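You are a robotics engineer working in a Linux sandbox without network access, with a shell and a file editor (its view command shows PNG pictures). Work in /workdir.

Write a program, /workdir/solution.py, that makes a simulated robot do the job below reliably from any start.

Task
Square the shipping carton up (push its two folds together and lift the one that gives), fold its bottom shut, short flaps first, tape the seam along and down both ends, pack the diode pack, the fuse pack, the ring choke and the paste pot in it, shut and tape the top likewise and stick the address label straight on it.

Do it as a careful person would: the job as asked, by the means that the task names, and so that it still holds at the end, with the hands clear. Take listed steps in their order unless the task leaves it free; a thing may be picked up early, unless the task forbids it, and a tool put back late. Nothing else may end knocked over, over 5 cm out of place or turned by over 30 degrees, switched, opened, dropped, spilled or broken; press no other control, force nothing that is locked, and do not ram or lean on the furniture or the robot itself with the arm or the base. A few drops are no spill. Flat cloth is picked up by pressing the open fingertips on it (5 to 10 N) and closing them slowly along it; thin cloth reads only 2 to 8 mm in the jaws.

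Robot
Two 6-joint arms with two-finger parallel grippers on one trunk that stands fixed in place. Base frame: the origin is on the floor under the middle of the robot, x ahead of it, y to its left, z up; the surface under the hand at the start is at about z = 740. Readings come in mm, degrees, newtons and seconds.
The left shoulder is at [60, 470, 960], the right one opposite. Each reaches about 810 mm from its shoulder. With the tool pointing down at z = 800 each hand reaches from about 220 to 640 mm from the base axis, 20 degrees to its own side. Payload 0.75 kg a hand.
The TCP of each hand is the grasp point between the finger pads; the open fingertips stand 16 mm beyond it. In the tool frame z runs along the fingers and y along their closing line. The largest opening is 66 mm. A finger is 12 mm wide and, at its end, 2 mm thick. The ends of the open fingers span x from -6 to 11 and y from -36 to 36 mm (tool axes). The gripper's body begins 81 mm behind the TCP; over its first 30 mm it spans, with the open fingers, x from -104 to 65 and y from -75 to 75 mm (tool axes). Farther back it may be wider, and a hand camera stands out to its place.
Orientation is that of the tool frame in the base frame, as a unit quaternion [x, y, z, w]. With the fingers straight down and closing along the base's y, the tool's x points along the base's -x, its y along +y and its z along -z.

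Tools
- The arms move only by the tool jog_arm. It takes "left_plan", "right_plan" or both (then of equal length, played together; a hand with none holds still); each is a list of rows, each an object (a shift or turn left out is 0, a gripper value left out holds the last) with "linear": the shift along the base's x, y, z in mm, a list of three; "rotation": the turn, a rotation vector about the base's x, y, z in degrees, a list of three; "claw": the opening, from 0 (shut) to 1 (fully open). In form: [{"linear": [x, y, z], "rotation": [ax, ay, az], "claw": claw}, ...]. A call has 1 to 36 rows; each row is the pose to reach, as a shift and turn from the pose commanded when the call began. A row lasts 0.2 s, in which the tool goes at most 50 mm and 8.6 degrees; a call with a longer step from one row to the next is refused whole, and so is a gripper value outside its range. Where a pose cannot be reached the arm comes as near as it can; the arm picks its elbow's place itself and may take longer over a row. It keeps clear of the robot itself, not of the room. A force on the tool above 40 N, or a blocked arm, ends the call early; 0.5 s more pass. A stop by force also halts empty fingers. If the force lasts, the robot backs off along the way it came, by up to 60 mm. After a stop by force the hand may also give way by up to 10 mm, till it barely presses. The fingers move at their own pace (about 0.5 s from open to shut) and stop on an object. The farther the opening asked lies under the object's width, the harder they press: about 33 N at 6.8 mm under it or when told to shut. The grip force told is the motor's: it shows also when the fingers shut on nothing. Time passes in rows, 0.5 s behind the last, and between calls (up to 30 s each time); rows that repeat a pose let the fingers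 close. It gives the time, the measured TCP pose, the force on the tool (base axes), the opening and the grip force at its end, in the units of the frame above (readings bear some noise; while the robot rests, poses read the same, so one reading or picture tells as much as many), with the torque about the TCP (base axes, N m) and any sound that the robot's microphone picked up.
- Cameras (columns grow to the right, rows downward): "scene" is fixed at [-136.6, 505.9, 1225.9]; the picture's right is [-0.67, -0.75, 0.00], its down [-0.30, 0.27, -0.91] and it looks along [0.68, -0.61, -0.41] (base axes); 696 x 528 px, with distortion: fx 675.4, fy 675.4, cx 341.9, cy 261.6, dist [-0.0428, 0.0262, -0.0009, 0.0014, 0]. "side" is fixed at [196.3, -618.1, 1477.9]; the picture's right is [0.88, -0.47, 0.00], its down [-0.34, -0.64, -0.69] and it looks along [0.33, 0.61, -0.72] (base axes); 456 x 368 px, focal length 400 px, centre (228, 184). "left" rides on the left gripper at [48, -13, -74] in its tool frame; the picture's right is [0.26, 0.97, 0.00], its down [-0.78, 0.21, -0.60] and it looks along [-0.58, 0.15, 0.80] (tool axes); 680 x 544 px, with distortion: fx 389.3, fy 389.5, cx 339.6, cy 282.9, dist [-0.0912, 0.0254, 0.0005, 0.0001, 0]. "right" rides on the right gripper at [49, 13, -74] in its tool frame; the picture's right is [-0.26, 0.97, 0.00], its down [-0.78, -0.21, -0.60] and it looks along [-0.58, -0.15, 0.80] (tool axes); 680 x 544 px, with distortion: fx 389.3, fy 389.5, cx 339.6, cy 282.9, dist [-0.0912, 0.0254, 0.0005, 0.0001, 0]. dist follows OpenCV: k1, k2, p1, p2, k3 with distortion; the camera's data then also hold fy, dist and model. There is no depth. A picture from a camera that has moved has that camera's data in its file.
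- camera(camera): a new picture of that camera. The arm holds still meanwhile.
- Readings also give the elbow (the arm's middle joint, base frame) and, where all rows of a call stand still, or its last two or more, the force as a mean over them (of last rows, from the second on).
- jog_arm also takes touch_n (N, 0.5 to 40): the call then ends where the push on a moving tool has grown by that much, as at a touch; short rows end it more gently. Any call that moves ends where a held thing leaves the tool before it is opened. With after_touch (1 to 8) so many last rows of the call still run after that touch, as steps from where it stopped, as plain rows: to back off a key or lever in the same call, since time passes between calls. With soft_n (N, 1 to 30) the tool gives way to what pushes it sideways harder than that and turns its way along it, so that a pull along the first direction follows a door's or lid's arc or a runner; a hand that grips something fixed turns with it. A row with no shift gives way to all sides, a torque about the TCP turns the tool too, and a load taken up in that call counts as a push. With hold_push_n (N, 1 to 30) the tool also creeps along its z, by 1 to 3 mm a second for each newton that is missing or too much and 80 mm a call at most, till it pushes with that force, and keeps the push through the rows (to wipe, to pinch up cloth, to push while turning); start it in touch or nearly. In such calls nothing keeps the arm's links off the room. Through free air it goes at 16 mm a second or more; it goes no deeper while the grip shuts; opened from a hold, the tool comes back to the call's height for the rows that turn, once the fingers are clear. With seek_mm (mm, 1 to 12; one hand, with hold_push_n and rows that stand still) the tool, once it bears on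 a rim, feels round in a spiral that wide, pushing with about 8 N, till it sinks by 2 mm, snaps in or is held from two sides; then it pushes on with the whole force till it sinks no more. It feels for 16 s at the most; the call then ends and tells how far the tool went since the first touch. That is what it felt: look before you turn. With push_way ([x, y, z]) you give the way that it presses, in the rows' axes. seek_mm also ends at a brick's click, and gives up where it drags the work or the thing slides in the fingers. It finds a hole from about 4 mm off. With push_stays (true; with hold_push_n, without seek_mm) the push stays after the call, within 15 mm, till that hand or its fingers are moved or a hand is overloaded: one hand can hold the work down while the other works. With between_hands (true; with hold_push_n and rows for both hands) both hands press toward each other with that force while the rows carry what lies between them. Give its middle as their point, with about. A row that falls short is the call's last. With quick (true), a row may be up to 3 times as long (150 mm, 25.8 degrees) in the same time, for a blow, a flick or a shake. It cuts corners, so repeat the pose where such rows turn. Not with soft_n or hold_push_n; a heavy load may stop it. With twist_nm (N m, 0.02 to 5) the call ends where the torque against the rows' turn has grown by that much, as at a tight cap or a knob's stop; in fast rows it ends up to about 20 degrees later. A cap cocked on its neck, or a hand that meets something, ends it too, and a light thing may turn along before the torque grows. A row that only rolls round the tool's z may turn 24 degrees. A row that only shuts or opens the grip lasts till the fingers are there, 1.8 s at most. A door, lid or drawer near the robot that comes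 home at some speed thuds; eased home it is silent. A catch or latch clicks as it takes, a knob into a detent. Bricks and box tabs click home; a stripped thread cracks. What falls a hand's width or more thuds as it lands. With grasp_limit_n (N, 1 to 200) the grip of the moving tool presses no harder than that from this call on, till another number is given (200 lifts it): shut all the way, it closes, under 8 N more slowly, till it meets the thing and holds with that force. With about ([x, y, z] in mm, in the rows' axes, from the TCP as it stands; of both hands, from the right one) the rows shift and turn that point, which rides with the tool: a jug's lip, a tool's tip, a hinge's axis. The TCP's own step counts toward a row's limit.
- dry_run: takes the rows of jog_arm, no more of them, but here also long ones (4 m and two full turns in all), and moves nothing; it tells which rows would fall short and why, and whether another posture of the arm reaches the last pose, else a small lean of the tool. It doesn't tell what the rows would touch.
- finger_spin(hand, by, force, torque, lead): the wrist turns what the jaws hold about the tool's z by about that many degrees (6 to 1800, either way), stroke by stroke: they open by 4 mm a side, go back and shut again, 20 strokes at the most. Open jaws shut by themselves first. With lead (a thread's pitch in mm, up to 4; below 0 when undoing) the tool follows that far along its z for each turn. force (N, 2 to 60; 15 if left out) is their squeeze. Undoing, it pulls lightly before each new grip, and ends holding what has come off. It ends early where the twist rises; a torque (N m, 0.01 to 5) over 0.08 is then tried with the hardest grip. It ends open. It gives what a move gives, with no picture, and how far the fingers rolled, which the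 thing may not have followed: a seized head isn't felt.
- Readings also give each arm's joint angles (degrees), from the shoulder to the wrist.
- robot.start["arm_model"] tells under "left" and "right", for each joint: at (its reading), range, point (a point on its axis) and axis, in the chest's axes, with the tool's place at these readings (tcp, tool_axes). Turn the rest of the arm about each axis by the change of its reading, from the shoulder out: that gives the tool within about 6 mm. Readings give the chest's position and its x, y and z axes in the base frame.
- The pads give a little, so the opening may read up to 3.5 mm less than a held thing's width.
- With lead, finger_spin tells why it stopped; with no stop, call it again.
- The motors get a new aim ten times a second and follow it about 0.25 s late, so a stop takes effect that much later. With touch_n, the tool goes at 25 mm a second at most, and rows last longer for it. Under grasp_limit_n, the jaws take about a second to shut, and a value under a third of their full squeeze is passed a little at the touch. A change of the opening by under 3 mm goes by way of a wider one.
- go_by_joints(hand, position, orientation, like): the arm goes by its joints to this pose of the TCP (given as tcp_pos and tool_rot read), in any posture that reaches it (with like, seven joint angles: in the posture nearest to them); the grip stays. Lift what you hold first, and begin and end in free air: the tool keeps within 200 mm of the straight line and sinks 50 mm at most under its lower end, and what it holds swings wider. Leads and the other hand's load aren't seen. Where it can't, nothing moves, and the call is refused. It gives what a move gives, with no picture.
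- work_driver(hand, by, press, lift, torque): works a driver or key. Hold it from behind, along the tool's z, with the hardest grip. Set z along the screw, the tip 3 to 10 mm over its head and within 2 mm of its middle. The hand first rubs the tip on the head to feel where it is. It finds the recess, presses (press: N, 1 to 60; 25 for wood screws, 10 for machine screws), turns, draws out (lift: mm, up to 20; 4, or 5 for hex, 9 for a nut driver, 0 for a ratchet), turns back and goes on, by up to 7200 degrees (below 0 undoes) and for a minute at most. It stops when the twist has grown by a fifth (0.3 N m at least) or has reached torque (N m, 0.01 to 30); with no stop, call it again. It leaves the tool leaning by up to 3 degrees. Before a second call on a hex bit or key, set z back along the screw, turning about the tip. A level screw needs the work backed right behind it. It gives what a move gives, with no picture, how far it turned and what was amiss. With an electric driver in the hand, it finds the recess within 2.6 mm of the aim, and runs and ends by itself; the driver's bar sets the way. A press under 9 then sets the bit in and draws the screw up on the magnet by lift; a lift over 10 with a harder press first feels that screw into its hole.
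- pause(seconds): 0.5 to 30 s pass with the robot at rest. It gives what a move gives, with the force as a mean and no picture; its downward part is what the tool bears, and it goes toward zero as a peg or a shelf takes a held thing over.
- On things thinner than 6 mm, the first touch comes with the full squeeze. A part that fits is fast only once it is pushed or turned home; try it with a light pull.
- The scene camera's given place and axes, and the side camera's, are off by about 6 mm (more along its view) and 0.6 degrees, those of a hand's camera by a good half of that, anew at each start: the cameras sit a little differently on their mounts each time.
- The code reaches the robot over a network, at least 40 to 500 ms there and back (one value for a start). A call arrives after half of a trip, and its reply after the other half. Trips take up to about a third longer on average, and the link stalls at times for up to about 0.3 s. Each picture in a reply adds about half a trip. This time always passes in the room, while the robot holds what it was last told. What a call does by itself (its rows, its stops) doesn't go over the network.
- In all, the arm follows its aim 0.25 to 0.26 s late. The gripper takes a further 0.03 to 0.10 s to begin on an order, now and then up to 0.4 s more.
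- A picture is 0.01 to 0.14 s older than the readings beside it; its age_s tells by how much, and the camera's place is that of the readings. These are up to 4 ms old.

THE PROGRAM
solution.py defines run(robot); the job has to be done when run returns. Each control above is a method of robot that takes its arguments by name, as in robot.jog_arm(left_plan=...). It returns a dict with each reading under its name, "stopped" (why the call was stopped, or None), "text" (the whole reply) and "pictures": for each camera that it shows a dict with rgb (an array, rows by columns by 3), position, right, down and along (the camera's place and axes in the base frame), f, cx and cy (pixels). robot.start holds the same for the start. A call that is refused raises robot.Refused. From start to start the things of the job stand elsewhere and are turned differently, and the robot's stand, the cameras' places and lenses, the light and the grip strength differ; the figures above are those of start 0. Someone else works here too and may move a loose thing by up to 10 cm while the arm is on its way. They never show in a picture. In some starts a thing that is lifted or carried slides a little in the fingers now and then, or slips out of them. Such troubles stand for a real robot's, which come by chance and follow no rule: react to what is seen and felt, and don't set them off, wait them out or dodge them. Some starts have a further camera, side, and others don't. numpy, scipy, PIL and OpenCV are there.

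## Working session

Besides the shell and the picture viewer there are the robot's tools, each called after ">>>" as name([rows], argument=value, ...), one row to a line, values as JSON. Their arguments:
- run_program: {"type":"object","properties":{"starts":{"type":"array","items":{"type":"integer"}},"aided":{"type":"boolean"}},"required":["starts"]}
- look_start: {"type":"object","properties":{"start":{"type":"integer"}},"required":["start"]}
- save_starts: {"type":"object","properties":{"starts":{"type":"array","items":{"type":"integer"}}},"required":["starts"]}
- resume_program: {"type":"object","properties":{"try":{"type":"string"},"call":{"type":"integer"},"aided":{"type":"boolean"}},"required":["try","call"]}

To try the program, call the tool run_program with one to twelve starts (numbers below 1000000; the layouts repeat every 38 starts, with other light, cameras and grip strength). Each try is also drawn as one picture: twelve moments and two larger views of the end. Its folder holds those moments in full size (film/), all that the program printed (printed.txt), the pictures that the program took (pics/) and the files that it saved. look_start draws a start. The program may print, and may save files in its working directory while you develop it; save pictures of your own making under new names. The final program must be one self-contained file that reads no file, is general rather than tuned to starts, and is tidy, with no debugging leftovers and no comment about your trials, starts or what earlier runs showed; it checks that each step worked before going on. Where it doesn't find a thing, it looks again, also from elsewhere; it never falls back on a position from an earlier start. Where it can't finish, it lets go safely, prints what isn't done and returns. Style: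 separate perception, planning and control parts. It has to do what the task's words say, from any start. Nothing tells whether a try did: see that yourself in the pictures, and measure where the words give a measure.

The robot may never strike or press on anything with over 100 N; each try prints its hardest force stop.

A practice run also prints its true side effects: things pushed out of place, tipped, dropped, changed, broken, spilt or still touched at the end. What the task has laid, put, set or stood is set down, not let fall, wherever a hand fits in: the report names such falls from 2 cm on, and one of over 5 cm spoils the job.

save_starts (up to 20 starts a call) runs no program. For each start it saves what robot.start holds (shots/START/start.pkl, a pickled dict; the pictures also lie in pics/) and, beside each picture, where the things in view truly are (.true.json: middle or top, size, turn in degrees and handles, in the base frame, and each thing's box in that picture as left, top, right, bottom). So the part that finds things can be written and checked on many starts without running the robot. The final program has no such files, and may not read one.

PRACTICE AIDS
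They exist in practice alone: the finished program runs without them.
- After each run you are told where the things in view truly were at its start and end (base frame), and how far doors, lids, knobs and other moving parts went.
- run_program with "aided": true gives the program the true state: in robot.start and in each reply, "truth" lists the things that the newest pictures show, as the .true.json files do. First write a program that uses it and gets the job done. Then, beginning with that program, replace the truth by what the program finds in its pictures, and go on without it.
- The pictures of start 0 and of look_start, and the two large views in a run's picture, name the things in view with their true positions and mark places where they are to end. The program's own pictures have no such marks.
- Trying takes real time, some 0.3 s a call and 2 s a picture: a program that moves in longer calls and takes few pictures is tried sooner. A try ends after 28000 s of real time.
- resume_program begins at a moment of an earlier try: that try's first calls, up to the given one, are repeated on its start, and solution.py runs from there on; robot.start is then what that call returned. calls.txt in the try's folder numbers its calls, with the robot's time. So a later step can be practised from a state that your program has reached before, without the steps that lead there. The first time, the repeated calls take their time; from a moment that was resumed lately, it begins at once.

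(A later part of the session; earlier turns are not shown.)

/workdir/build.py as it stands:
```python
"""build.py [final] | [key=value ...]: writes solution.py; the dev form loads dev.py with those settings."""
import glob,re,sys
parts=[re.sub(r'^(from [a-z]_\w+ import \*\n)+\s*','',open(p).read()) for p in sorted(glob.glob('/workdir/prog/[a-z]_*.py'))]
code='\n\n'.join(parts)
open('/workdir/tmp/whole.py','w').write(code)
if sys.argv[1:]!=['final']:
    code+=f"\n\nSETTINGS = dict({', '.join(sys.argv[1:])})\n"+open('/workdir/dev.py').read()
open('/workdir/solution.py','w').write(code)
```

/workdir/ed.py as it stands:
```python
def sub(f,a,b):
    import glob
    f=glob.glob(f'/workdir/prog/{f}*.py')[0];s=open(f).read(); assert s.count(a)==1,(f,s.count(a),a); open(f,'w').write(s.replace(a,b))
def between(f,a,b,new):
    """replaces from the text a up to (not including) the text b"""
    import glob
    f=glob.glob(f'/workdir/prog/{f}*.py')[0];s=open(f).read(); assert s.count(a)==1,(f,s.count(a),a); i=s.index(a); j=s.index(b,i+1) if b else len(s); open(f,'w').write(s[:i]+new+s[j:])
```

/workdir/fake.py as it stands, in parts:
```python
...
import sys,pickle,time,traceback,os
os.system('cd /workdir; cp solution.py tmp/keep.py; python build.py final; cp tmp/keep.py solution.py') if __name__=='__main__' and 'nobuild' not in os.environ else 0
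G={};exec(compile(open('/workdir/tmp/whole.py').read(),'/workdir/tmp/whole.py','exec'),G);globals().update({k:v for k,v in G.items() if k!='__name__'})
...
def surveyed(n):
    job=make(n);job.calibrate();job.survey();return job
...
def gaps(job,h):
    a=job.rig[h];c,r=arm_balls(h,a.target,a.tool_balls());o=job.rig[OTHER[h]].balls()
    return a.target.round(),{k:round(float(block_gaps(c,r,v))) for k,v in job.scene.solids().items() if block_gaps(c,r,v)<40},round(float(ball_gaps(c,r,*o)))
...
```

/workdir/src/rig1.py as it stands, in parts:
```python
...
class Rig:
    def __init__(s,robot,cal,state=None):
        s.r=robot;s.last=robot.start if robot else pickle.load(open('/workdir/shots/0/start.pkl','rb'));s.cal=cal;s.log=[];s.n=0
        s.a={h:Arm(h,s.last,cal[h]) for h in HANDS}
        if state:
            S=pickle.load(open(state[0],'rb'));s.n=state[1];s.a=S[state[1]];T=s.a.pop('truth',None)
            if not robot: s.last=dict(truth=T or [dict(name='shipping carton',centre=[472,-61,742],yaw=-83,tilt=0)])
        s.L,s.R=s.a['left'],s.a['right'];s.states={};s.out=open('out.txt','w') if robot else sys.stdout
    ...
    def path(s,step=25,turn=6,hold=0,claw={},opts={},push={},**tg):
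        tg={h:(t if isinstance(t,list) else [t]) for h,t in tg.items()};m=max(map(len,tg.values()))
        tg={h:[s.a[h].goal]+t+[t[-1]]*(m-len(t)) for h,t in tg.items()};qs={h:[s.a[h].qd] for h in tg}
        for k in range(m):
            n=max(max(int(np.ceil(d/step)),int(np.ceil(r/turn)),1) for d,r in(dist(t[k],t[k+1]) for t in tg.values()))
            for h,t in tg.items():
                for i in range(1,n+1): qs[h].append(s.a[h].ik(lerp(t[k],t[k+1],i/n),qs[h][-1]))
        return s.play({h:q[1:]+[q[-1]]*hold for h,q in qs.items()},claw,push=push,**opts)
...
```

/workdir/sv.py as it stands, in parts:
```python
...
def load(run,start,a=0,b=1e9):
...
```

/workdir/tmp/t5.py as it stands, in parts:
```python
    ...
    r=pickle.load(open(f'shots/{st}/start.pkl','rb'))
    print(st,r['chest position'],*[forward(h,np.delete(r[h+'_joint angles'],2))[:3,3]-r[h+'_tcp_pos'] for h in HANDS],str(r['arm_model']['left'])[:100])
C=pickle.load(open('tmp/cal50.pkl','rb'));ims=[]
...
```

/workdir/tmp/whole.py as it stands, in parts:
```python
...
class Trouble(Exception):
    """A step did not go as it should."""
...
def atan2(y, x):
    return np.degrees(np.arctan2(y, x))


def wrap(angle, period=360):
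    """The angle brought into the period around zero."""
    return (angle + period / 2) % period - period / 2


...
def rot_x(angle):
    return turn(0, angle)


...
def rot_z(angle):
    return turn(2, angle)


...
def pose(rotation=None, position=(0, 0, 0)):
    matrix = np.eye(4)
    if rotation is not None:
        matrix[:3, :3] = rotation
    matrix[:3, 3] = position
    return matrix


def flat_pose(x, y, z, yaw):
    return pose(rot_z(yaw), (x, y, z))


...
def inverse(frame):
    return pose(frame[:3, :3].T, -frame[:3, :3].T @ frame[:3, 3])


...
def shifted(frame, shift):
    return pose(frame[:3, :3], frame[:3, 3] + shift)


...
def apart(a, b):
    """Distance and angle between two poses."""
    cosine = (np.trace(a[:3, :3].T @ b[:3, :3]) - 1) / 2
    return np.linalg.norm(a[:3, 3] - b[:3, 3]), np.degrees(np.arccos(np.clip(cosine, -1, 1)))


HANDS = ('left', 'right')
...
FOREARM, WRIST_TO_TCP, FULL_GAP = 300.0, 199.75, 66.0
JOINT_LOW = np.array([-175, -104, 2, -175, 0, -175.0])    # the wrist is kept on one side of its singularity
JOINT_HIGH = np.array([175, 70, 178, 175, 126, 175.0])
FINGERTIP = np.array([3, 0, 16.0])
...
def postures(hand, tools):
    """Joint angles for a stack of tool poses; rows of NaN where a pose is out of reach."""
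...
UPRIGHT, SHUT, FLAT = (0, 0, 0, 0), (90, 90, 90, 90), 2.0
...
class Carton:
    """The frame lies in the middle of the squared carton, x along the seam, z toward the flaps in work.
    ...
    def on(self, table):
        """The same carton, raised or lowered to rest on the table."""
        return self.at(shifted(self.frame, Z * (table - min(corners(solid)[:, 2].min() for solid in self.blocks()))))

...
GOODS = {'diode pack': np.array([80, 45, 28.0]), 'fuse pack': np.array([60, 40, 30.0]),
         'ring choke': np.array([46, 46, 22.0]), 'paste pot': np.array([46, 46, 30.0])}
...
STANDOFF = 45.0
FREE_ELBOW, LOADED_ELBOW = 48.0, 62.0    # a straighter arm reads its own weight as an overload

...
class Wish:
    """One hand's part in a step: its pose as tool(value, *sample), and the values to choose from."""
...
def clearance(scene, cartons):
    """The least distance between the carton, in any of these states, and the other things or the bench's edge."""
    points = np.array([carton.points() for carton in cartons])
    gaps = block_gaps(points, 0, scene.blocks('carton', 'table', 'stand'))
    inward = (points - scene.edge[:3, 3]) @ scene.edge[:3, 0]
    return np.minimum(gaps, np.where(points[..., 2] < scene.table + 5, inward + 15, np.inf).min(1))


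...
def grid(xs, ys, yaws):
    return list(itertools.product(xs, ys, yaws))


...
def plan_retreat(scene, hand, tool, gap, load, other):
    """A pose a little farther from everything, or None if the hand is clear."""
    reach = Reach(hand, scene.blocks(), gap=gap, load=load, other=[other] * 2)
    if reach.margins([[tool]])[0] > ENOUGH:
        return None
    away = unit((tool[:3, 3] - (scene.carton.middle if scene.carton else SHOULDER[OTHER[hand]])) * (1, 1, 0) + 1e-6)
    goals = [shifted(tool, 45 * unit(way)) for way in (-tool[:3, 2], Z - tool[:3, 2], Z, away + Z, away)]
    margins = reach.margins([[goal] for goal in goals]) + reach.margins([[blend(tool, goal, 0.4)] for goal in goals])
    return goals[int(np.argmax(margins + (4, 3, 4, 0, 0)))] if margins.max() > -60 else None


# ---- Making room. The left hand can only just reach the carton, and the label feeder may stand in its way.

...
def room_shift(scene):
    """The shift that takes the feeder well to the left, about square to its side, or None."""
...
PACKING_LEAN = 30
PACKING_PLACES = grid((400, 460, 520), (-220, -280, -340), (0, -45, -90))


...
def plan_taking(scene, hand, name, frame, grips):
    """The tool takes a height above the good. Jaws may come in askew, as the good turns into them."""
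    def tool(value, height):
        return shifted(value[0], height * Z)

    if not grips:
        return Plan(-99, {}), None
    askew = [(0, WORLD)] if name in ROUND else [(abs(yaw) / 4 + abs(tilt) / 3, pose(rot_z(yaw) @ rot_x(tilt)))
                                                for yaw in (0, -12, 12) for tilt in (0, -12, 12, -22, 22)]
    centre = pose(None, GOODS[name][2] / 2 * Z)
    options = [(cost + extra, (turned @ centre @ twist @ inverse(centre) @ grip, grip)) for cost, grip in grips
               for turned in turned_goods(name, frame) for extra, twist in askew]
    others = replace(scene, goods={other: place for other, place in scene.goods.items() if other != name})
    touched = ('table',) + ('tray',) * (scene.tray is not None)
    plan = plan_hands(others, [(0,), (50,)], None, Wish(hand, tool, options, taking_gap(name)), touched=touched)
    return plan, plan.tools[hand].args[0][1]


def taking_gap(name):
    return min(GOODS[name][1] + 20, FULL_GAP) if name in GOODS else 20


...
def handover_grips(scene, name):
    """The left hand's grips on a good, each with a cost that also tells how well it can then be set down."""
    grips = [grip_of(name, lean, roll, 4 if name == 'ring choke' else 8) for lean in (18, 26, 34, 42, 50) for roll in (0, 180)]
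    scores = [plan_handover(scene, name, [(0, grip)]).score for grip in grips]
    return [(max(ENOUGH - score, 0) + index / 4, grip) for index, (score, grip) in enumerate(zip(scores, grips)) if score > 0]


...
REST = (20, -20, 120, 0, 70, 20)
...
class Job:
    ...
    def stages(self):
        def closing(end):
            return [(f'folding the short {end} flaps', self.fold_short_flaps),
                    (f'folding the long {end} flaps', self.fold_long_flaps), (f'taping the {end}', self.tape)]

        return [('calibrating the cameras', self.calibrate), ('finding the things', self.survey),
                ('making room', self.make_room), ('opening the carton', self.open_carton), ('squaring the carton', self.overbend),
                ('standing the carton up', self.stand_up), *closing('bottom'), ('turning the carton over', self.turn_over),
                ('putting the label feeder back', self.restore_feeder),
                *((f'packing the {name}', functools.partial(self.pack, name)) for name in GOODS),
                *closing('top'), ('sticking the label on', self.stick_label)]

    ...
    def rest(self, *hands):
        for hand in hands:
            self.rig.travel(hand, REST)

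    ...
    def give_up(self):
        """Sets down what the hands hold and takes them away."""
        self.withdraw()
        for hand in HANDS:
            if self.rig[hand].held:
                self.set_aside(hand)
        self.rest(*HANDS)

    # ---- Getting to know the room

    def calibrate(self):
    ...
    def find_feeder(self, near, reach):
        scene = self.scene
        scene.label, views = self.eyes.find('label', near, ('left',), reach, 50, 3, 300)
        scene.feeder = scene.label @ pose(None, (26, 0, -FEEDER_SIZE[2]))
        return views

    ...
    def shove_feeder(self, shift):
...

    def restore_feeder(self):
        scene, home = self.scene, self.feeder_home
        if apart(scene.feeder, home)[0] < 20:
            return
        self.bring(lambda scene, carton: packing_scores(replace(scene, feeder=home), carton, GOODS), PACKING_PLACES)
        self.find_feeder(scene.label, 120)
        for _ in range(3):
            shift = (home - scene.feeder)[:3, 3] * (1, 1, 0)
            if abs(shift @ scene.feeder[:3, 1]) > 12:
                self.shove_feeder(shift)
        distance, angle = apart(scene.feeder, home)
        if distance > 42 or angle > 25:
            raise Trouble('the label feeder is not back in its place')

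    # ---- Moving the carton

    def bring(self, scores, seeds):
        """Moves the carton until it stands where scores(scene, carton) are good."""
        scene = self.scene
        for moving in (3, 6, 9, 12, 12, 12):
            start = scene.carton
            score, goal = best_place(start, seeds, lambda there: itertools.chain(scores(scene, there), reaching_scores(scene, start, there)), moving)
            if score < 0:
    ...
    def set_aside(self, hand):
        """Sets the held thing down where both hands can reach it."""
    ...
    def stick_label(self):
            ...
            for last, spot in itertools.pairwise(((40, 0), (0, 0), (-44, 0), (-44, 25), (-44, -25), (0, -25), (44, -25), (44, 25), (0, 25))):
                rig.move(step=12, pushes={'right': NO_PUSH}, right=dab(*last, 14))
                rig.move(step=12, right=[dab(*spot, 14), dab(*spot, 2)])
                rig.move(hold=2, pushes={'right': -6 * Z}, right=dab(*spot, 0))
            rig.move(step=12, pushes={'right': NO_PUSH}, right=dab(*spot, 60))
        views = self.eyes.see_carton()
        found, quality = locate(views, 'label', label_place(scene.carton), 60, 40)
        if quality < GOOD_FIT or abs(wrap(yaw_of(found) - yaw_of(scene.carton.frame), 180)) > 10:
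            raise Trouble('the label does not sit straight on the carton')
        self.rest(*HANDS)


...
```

```bash
cd /workdir && python - <<'E'
from ed import *
sub('d_s',"""[(abs(yaw) / 4 + abs(tilt) / 3, pose(rot_z(yaw) @ rot_x(tilt)))
                                                for yaw in (0, -12, 12) for tilt in (0, -12, 12, -22, 22)]""",
"""[(abs(yaw) / 4 + abs(tilt) / 2 + (shift > 0) * 2, pose(rot_z(yaw) @ rot_x(tilt), shift * X))
                                                for yaw in (0, -10, 10, -17, 17) for tilt in (0, -8, 8, -16, 16) for shift in (0, 12)]""")
sub('d_s',"Wish(hand, tool, options, taking_gap(name)), touched=touched)","Wish(hand, tool, options, taking_gap(name), STRETCHED_ELBOW), touched=touched)")
sub('d_s',"min(GOODS[name][1] + 20, FULL_GAP) if name in GOODS else 20","FULL_GAP if name in GOODS else 20")
sub('d_p',"FREE_ELBOW, LOADED_ELBOW = 48.0, 62.0 ","STRETCHED_ELBOW, FREE_ELBOW, LOADED_ELBOW = 42.0, 48.0, 62.0 ")
sub('d_s',"(18, 26, 34, 42, 50) for roll","(18, 26, 34, 42, 50, 57) for roll")
E
python build.py final
cat > tmp/t3.py <<'E'
import sys,os;sys.path.insert(0,'/workdir');os.environ['nobuild']='1'
from fake import *
for n in map(int,sys.argv[1:]):
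    job=surveyed(n);s=job.scene;home=copy=(s.feeder,s.label);sh=room_shift(s)
    s.carton=Carton(flat_pose(430,-290,0,0),down=SHUT).on(740)
    out=f'{n}';shift=0*X if sh is None else sh
    t=replace(s,feeder=shifted(home[0],shift),label=shifted(home[1],shift),goods=dict(s.goods));out+=' |'
    for name in GOODS:
        g=handover_grips(t,name);p,grip=plan_taking(t,'left',name,t.goods[name],g);T=p.tools['left'](0);q=postures('left',T)
        job.scene=t;job.rig['left'].target=q;job.rig['left'].opening=66;job.rig['right'].target=np.array(REST,float)
        L=inverse(t.goods[name])@T
        out+=f' {name[:2]}:{p.score:.0f} q3={q[2]:.0f} lean{np.degrees(np.arccos(-T[2,2])):.0f} tilt{np.degrees(np.arcsin(T[2,1])):.0f} yaw{wrap(atan2(L[1,1],L[0,1])-90,180):.0f}'+(str(gaps(job,'left')) if p.score<0 else '')+';';t.goods.pop(name)
    print(out)
E
(python tmp/t3.py 22 15 5 16 12 6 17 > tmp/f1.txt 2>&1 &  python tmp/t3.py 3 13 24 23 21 20 29 > tmp/f2.txt 2>&1; wait); cat tmp/f1.txt tmp/f2.txt | cut -c1-600
```

```text
22 | di:1 q3=58 lean34 tilt0 yaw17; fu:-11 q3=46 lean42 tilt0 yaw17(array([ 28.,  66.,  46.,  43.,  44., -70.]), {'table': 10, 'tray': -2, 'fuse pack': 8, 'ring choke': 16, 'paste pot': -1}, 483); ri:19 q3=79 lean18 tilt0 yaw60; pa:12 q3=66 lean26 tilt0 yaw40;
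15 | di:-11 q3=42 lean30 tilt16 yaw-10(array([  38.,   66.,   42.,  -13.,   44., -121.]), {'table': 2, 'tray': -8, 'diode pack': 6, 'fuse pack': 28, 'ring choke': 0, 'paste pot': 24}, 443); fu:0 q3=50 lean24 tilt-16 yaw17; ri:12 q3=71 lean34 tilt0 yaw-40; pa:19 q3=81 lean26 tilt0 yaw-80;
5 | di:0 q3=57 lean42 tilt0 yaw17; fu:-15 q3=50 lean50 tilt-8 yaw17(array([23., 67., 50., 59., 35., 89.]), {'table': 5, 'tray': -8, 'fuse pack': 6, 'ring choke': 0, 'paste pot': -5}, 550); ri:18 q3=80 lean26 tilt0 yaw40; pa:11 q3=71 lean34 tilt0 yaw40;
16 | di:11 q3=69 lean20 tilt-8 yaw0; fu:2 q3=65 lean42 tilt0 yaw-17; ri:9 q3=66 lean34 tilt0 yaw-60; pa:0 q3=53 lean50 tilt0 yaw-60;
12 | di:1 q3=58 lean34 tilt0 yaw17; fu:-11 q3=46 lean42 tilt0 yaw17(array([ 28.,  66.,  46.,  43.,  44., -70.]), {'table': 10, 'tray': -2, 'fuse pack': 8, 'ring choke': 16, 'paste pot': -1}, 483); ri:19 q3=79 lean18 tilt0 yaw60; pa:12 q3=66 lean26 tilt0 yaw40;
6 | di:0 q3=55 lean34 tilt0 yaw17; fu:-12 q3=48 lean50 tilt8 yaw10(array([ 26.,  67.,  48.,  59.,  46., -99.]), {'table': 5, 'tray': -8, 'fuse pack': 9, 'ring choke': 4, 'paste pot': -2}, 489); ri:19 q3=79 lean18 tilt0 yaw60; pa:13 q3=70 lean26 tilt0 yaw60;
17 | di:4 q3=56 lean26 tilt0 yaw10; fu:0 q3=51 lean34 tilt0 yaw17; ri:20 q3=82 lean18 tilt0 yaw20; pa:17 q3=78 lean26 tilt0 yaw40;
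3 | di:0 q3=56 lean42 tilt0 yaw-17; fu:7 q3=56 lean18 tilt0 yaw0; ri:3 q3=53 lean34 tilt0 yaw-20; pa:18 q3=80 lean26 tilt0 yaw-40;
13 | di:2 q3=61 lean42 tilt0 yaw0; fu:8 q3=65 lean18 tilt0 yaw0; ri:5 q3=57 lean34 tilt0 yaw-20; pa:19 q3=82 lean26 tilt0 yaw-40;
24 | di:1 q3=62 lean43 tilt-8 yaw-17; fu:7 q3=61 lean18 tilt0 yaw0; ri:9 q3=65 lean34 tilt0 yaw-20; pa:20 q3=83 lean26 tilt0 yaw0;
23 | di:11 q3=65 lean18 tilt0 yaw0; fu:1 q3=60 lean42 tilt0 yaw0; ri:11 q3=74 lean34 tilt0 yaw-40; pa:-11 q3=46 lean42 tilt0 yaw-20(array([  28.,   66.,   46.,   -9.,   26., -167.]), {'table': 10, 'tray': -2, 'paste pot': 3}, 540);
21 | di:2 q3=59 lean42 tilt0 yaw0; fu:7 q3=64 lean18 tilt0 yaw0; ri:11 q3=70 lean34 tilt0 yaw-20; pa:20 q3=82 lean18 tilt0 yaw-40;
20 | di:5 q3=63 lean34 tilt0 yaw0; fu:8 q3=71 lean20 tilt8 yaw0; ri:6 q3=67 lean42 tilt0 yaw-20; pa:20 q3=82 lean26 tilt0 yaw20;
29 | di:4 q3=56 lean26 tilt0 yaw10; fu:0 q3=51 lean34 tilt0 yaw17; ri:12 q3=68 lean18 tilt0 yaw-20; pa:16 q3=79 lean34 tilt0 yaw20;
```

```bash
cd /workdir && python - <<'E'
import pickle
s=pickle.load(open('shots/0/start.pkl','rb'));print([j['range'] for j in s['arm_model']['left']['joints']] if 'joints' in s['arm_model']['left'] else s['arm_model']['left'])
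from ed import *
sub('d_s',"FULL_GAP if name in GOODS else 20","min(GOODS[name][1] + 20, FULL_GAP) if name in GOODS else 20")
sub('a_',"np.array([175, 70, 178,","np.array([175, 74, 178,")
E
python build.py final
(python tmp/t3.py 22 15 5 16 12 6  > tmp/f1.txt 2>&1 &  python tmp/t3.py 3 23 29 32 35 > tmp/f2.txt 2>&1; wait); cat tmp/f1.txt tmp/f2.txt | cut -c1-600; grep -n JOINT_HIGH prog/*.py
```

```text
{'at': [50.04, 5.32, 0.0, 83.49, 0.02, 92.06, 49.8], 'range': [[-175.0, 175.0], [-104.0, 70.0], [0.0, 0.0], [2.0, 178.0], [-175.0, 175.0], [-105.0, 126.0], [-175.0, 175.0]], 'point': [[60.0, 470.0, -48.0], [60.0, 470.0, 0.0], [60.0, 470.0, 0.0], [115.9, 403.2, 293.2], [244.4, 250.0, 297.3], [308.6, 173.3, 299.4], [307.6, 174.5, 194.7]], 'axis': [[0.0, 0.0, -1.0], [0.7665, 0.6423, 0.0], [0.0, 0.0, 0.0], [0.7665, 0.6423, 0.0], [-0.6422, 0.7663, -0.0208], [0.7665, 0.6423, -0.0003], [0.01, -0.0114, 0.9999]], 'slides': [False, False, False, False, False, False, False], 'tcp': [306.7, 175.6, 99.7], 'tool_axes': [[-1.0, 0.0033, 0.0092], [0.0034, 0.9999, 0.0114], [-0.0092, 0.0114, -0.9999]]}
22 | di:4 q3=52 lean34 tilt0 yaw10; fu:0 q3=46 lean42 tilt0 yaw17; ri:18 q3=69 lean18 tilt0 yaw0; pa:16 q3=66 lean26 tilt0 yaw40;
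15 | di:0 q3=41 lean35 tilt-8 yaw-17; fu:1 q3=46 lean34 tilt0 yaw-10; ri:13 q3=71 lean42 tilt0 yaw-80; pa:20 q3=74 lean18 tilt0 yaw-60;
5 | di:1 q3=51 lean34 tilt0 yaw17; fu:-11 q3=38 lean43 tilt-8 yaw10(array([ 24.,  70.,  38.,  41.,  46., 102.]), {'table': 5, 'tray': -8, 'fuse pack': 8, 'ring choke': 21, 'paste pot': -4}, 550); ri:20 q3=73 lean18 tilt0 yaw60; pa:13 q3=69 lean34 tilt0 yaw40;
16 | di:12 q3=60 lean18 tilt0 yaw0; fu:6 q3=65 lean42 tilt0 yaw-17; ri:13 q3=67 lean34 tilt0 yaw-40; pa:2 q3=53 lean50 tilt0 yaw-60;
12 | di:4 q3=52 lean34 tilt0 yaw10; fu:0 q3=46 lean42 tilt0 yaw17; ri:20 q3=79 lean18 tilt0 yaw60; pa:16 q3=66 lean26 tilt0 yaw40;
6 | di:2 q3=52 lean34 tilt0 yaw17; fu:0 q3=44 lean42 tilt0 yaw17; ri:20 q3=79 lean18 tilt0 yaw60; pa:17 q3=70 lean26 tilt0 yaw60;
3 | di:1 q3=54 lean43 tilt-8 yaw-17; fu:10 q3=53 lean18 tilt0 yaw0; ri:7 q3=59 lean42 tilt0 yaw-40; pa:20 q3=77 lean26 tilt0 yaw0;
23 | di:12 q3=65 lean18 tilt0 yaw0; fu:4 q3=53 lean42 tilt0 yaw0; ri:15 q3=65 lean26 tilt0 yaw-20; pa:1 q3=50 lean50 tilt0 yaw-40;
29 | di:7 q3=48 lean26 tilt0 yaw0; fu:0 q3=43 lean26 tilt0 yaw17; ri:14 q3=60 lean18 tilt0 yaw-20; pa:20 q3=75 lean26 tilt0 yaw80;
32 | di:4 q3=52 lean34 tilt0 yaw10; fu:0 q3=46 lean42 tilt0 yaw17; ri:20 q3=79 lean18 tilt0 yaw60; pa:16 q3=66 lean26 tilt0 yaw40;
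35 | di:1 q3=49 lean34 tilt0 yaw17; fu:0 q3=44 lean42 tilt0 yaw17; ri:20 q3=82 lean18 tilt0 yaw80; pa:20 q3=76 lean26 tilt0 yaw40;
prog/a_geometry.py:150:JOINT_HIGH = np.array([175, 74, 178, 175, 126, 175.0])
prog/d_planning.py:40:    return np.nan_to_num(np.minimum(joints - low, JOINT_HIGH - joints).min(-1) - 5, nan=-99)
prog/d_planning.py:147:    high = np.minimum(ends.max(0) + (25, 10, 45, 50, 50, 50), np.maximum(JOINT_HIGH - 10, ends.max(0)))
```

```bash
cd /workdir && python - <<'E'
from ed import *
sub('a_',"np.array([175, 74, 178,","np.array([175, 73, 178,")
sub('f_',"""
                ('putting the label feeder back', self.restore_feeder),
""","\n")
sub('f_',"('sticking the label on', self.stick_label)]","('sticking the label on', self.stick_label), ('putting the label feeder back', self.restore_feeder)]")
between('f_','    def restore_feeder(self):','    # ---- Moving the carton','''    def restore_feeder(self):
        scene, home = self.scene, self.feeder_home
        self.find_feeder(scene.label, 120)
        for _ in range(3):
            shift = (home - scene.feeder)[:3, 3] * (1, 1, 0)
            if abs(shift @ scene.feeder[:3, 1]) > 15:
                self.bring(functools.partial(yielding_scores, shift=shift), grid((400, 460, 520), (-170, -230), (0, -45)))
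                self.shove_feeder(shift)
        distance, angle = apart(scene.feeder, home)
        if distance > 42 or angle > 25:
            raise Trouble('the label feeder is not back in its place')
        self.rest(*HANDS)

''')
sub('f_',"""            raise Trouble('the label does not sit straight on the carton')
        self.rest(*HANDS)
""","""            raise Trouble('the label does not sit straight on the carton')
""")
sub('f_',"PACKING_PLACES","grid((400, 460, 520), (-220, -280, -340), (0, -45, -90))")
sub('d_s',"PACKING_PLACES = grid((400, 460, 520), (-220, -280, -340), (0, -45, -90))\n","")
sub('d_s',"""    return None


# ---- Squaring up.""","""    return None


def yielding_scores(scene, carton, shift):
    yield clearance(replace(scene, feeder=shifted(scene.feeder, shift), label=None), [carton]).min()


# ---- Squaring up.""")
sub('f_',"""                self.set_aside(hand)
        self.rest(*HANDS)
""","""                self.set_aside(hand)
        self.rest(*HANDS)
        if self.feeder_home is not None:
            self.restore_feeder()
""")
E
python build.py final; export nobuild=1; (timeout 560 python fake.py 15 10 22 > tmp/f1.txt 2>&1 &  timeout 560 python fake.py 24 16 13 > tmp/f2.txt 2>&1; wait); cat tmp/f1.txt tmp/f2.txt | cut -c1-600
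```

```text
   margin right -6 [47. 68. 37. -2. 41. 33.] ['pack', 'fetch_good', 'take']
   margin right -6 [47. 68. 37. -2. 41. 33.] ['fetch_good', 'take', 'close']
   margin right -6 [47. 63. 37. -1. 46. 32.] ['pack', 'fetch_good', 'take']
   margin right -6 [47. 63. 37. -1. 46. 32.] ['<module>', 'pack', 'put_in']
15 FAIL 18 putting the label feeder back ['[0:0s]', '[1:0s]', 'shove[  4. 239.]', '[2:0s]', 'drag(438,-198,-95)', '[3:9s]', '[4:1s]', 'draw(392,-156,-90)', '[5:11s]', '[6:1s]', 'draw(396,-122,0)', '[7:3s]', '[8:2s]', 'carry(396,-122,0)', 'carry(396,-122,-180)', '[9:9s]', 'draw(460,-172,0)', '[10:3s]', '[11:1s]', '[12:1s]', '[13:1s]', 'draw(454,-132,-60)', '[14:5s]', 'draw(408,-120,0)', '[15:3s]', '[16:1s]', 'carry(380,-70,0)', '[17:2s]'] Traceback (most recent call last):
  File "/workdir/tmp/whole.py", line 2199, in find_feeder
    scene.label, views = self.eyes.find('label', near, ('left',), reach, 50, 3, 300)
                         ~~~~~~~~~~~~~~^^^^^^^^^^^^^^^^^^^^^^^^^^^^^^^^^^^^^^^^^^^^^
  File "/workdir/fake.py", line 46, in find
    views+=self.look(hand,apply(near,LOOKS[name].centre),side,66,distance*far)
                          ~~~~~^^^^^^^^^^^^^^^^^^^^^^^^^
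  File "/workdir/tmp/whole.py", line 120, in apply
    return np.asarray(points, float) @ frame[:3, :3].T + frame[:3, 3]
                                       ~~~~~^^^^^^^^
TypeError: 'NoneType' object is not subscriptable

10 FAIL 18 putting the label feeder back ['[0:0s]', '[1:0s]', '[2:0s]', 'drag(450,-102,-90)', '[3:10s]', '[4:1s]', 'draw(392,-156,-90)', '[5:10s]', '[6:1s]', 'draw(408,-134,0)', '[7:3s]', '[8:2s]', 'carry(408,-134,0)', 'carry(408,-134,180)', '[9:5s]', 'draw(412,-232,0)', '[10:2s]', '[11:2s]', '[12:1s]', '[13:1s]', 'draw(406,-168,-45)', '[14:6s]', 'draw(408,-120,0)', '[15:3s]', '[16:1s]', 'carry(404,-70,0)', '[17:2s]'] Traceback (most recent call last):
  File "/workdir/tmp/whole.py", line 2199, in find_feeder
    scene.label, views = self.eyes.find('label', near, ('left',), reach, 50, 3, 300)
                         ~~~~~~~~~~~~~~^^^^^^^^^^^^^^^^^^^^^^^^^^^^^^^^^^^^^^^^^^^^^
  File "/workdir/fake.py", line 46, in find
    views+=self.look(hand,apply(near,LOOKS[name].centre),side,66,distance*far)
                          ~~~~~^^^^^^^^^^^^^^^^^^^^^^^^^
  File "/workdir/tmp/whole.py", line 120, in apply
    return np.asarray(points, float) @ frame[:3, :3].T + frame[:3, 3]
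                                       ~~~~~^^^^^^^^
TypeError: 'NoneType' object is not subscriptable

22 FAIL 18 putting the label feeder back ['[0:0s]', '[1:0s]', 'shove[-12. 131.]', '[2:0s]', 'drag(462,-186,-90)', '[3:5s]', '[4:1s]', 'draw(392,-156,-90)', '[5:9s]', '[6:1s]', 'draw(408,-134,0)', '[7:3s]', '[8:2s]', 'carry(408,-134,0)', 'carry(408,-134,180)', '[9:4s]', 'draw(412,-232,0)', '[10:3s]', '[11:2s]', '[12:1s]', '[13:1s]', 'draw(406,-168,-45)', '[14:7s]', 'draw(408,-120,0)', '[15:4s]', '[16:2s]', 'carry(406,-82,-5)', '[17:4s]'] Traceback (most recent call last):
  File "/workdir/tmp/whole.py", line 2199, in find_feeder
    scene.label, views = self.eyes.find('label', near, ('left',), reach, 50, 3, 300)
                         ~~~~~~~~~~~~~~^^^^^^^^^^^^^^^^^^^^^^^^^^^^^^^^^^^^^^^^^^^^^
  File "/workdir/fake.py", line 46, in find
    views+=self.look(hand,apply(near,LOOKS[name].centre),side,66,distance*far)
                          ~~~~~^^^^^^^^^^^^^^^^^^^^^^^^^
  File "/workdir/tmp/whole.py", line 120, in apply
    return np.asarray(points, float) @ frame[:3, :3].T + frame[:3, 3]
                                       ~~~~~^^^^^^^^
TypeError: 'NoneType' object is not subscriptable

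24 FAIL 18 putting the label feeder back ['[0:0s]', '[1:0s]', 'shove[-89. 147.]', '[2:0s]', 'drag(438,-174,-95)', '[3:13s]', '[4:1s]', 'draw(392,-156,-90)', '[5:13s]', '[6:1s]', 'draw(396,-122,0)', '[7:3s]', '[8:2s]', 'carry(396,-122,0)', 'carry(396,-122,-180)', '[9:8s]', 'draw(460,-172,0)', '[10:3s]', '[11:1s]', '[12:1s]', '[13:1s]', 'draw(456,-132,-60)', '[14:5s]', 'draw(408,-120,0)', '[15:2s]', '[16:2s]', 'carry(404,-70,0)', '[17:2s]'] Traceback (most recent call last):
  File "/workdir/tmp/whole.py", line 2199, in find_feeder
    scene.label, views = self.eyes.find('label', near, ('left',), reach, 50, 3, 300)
                         ~~~~~~~~~~~~~~^^^^^^^^^^^^^^^^^^^^^^^^^^^^^^^^^^^^^^^^^^^^^
  File "/workdir/fake.py", line 46, in find
    views+=self.look(hand,apply(near,LOOKS[name].centre),side,66,distance*far)
                          ~~~~~^^^^^^^^^^^^^^^^^^^^^^^^^
  File "/workdir/tmp/whole.py", line 120, in apply
    return np.asarray(points, float) @ frame[:3, :3].T + frame[:3, 3]
                                       ~~~~~^^^^^^^^
TypeError: 'NoneType' object is not subscriptable

16 FAIL 18 putting the label feeder back ['[0:0s]', '[1:0s]', 'shove[-50. 173.]', '[2:0s]', 'drag(438,-186,-100)', '[3:10s]', '[4:1s]', 'draw(392,-156,-90)', '[5:10s]', '[6:1s]', 'draw(408,-134,-0)', '[7:3s]', '[8:2s]', 'carry(408,-134,-0)', 'carry(408,-134,180)', '[9:4s]', 'draw(412,-232,0)', '[10:2s]', '[11:2s]', '[12:1s]', '[13:1s]', 'draw(406,-168,-45)', '[14:6s]', 'draw(408,-120,-0)', '[15:3s]', '[16:1s]', 'carry(404,-70,0)', '[17:2s]'] Traceback (most recent call last):
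  File "/workdir/tmp/whole.py", line 2199, in find_feeder
    scene.label, views = self.eyes.find('label', near, ('left',), reach, 50, 3, 300)
                         ~~~~~~~~~~~~~~^^^^^^^^^^^^^^^^^^^^^^^^^^^^^^^^^^^^^^^^^^^^^
  File "/workdir/fake.py", line 46, in find
    views+=self.look(hand,apply(near,LOOKS[name].centre),side,66,distance*far)
                          ~~~~~^^^^^^^^^^^^^^^^^^^^^^^^^
  File "/workdir/tmp/whole.py", line 120, in apply
    return np.asarray(points, float) @ frame[:3, :3].T + frame[:3, 3]
                                       ~~~~~^^^^^^^^
TypeError: 'NoneType' object is not subscriptable

13 FAIL 18 putting the label feeder back ['[0:0s]', '[1:0s]', 'shove[-45. 139.]', '[2:0s]', 'drag(474,-174,-90)', '[3:9s]', '[4:1s]', 'draw(392,-156,-90)', '[5:11s]', '[6:1s]', 'draw(408,-134,0)', '[7:3s]', '[8:2s]', 'carry(408,-134,0)', 'carry(408,-134,180)', '[9:5s]', 'draw(412,-232,0)', '[10:5s]', '[11:2s]', '[12:1s]', '[13:1s]', 'draw(406,-168,-45)', '[14:6s]', 'draw(408,-120,0)', '[15:3s]', '[16:2s]', 'carry(404,-70,0)', '[17:2s]'] Traceback (most recent call last):
  File "/workdir/tmp/whole.py", line 2199, in find_feeder
    scene.label, views = self.eyes.find('label', near, ('left',), reach, 50, 3, 300)
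                         ~~~~~~~~~~~~~~^^^^^^^^^^^^^^^^^^^^^^^^^^^^^^^^^^^^^^^^^^^^^
  File "/workdir/fake.py", line 46, in find
    views+=self.look(hand,apply(near,LOOKS[name].centre),side,66,distance*far)
                          ~~~~~^^^^^^^^^^^^^^^^^^^^^^^^^
  File "/workdir/tmp/whole.py", line 120, in apply
    return np.asarray(points, float) @ frame[:3, :3].T + frame[:3, 3]
                                       ~~~~~^^^^^^^^
TypeError: 'NoneType' object is not subscriptable
```

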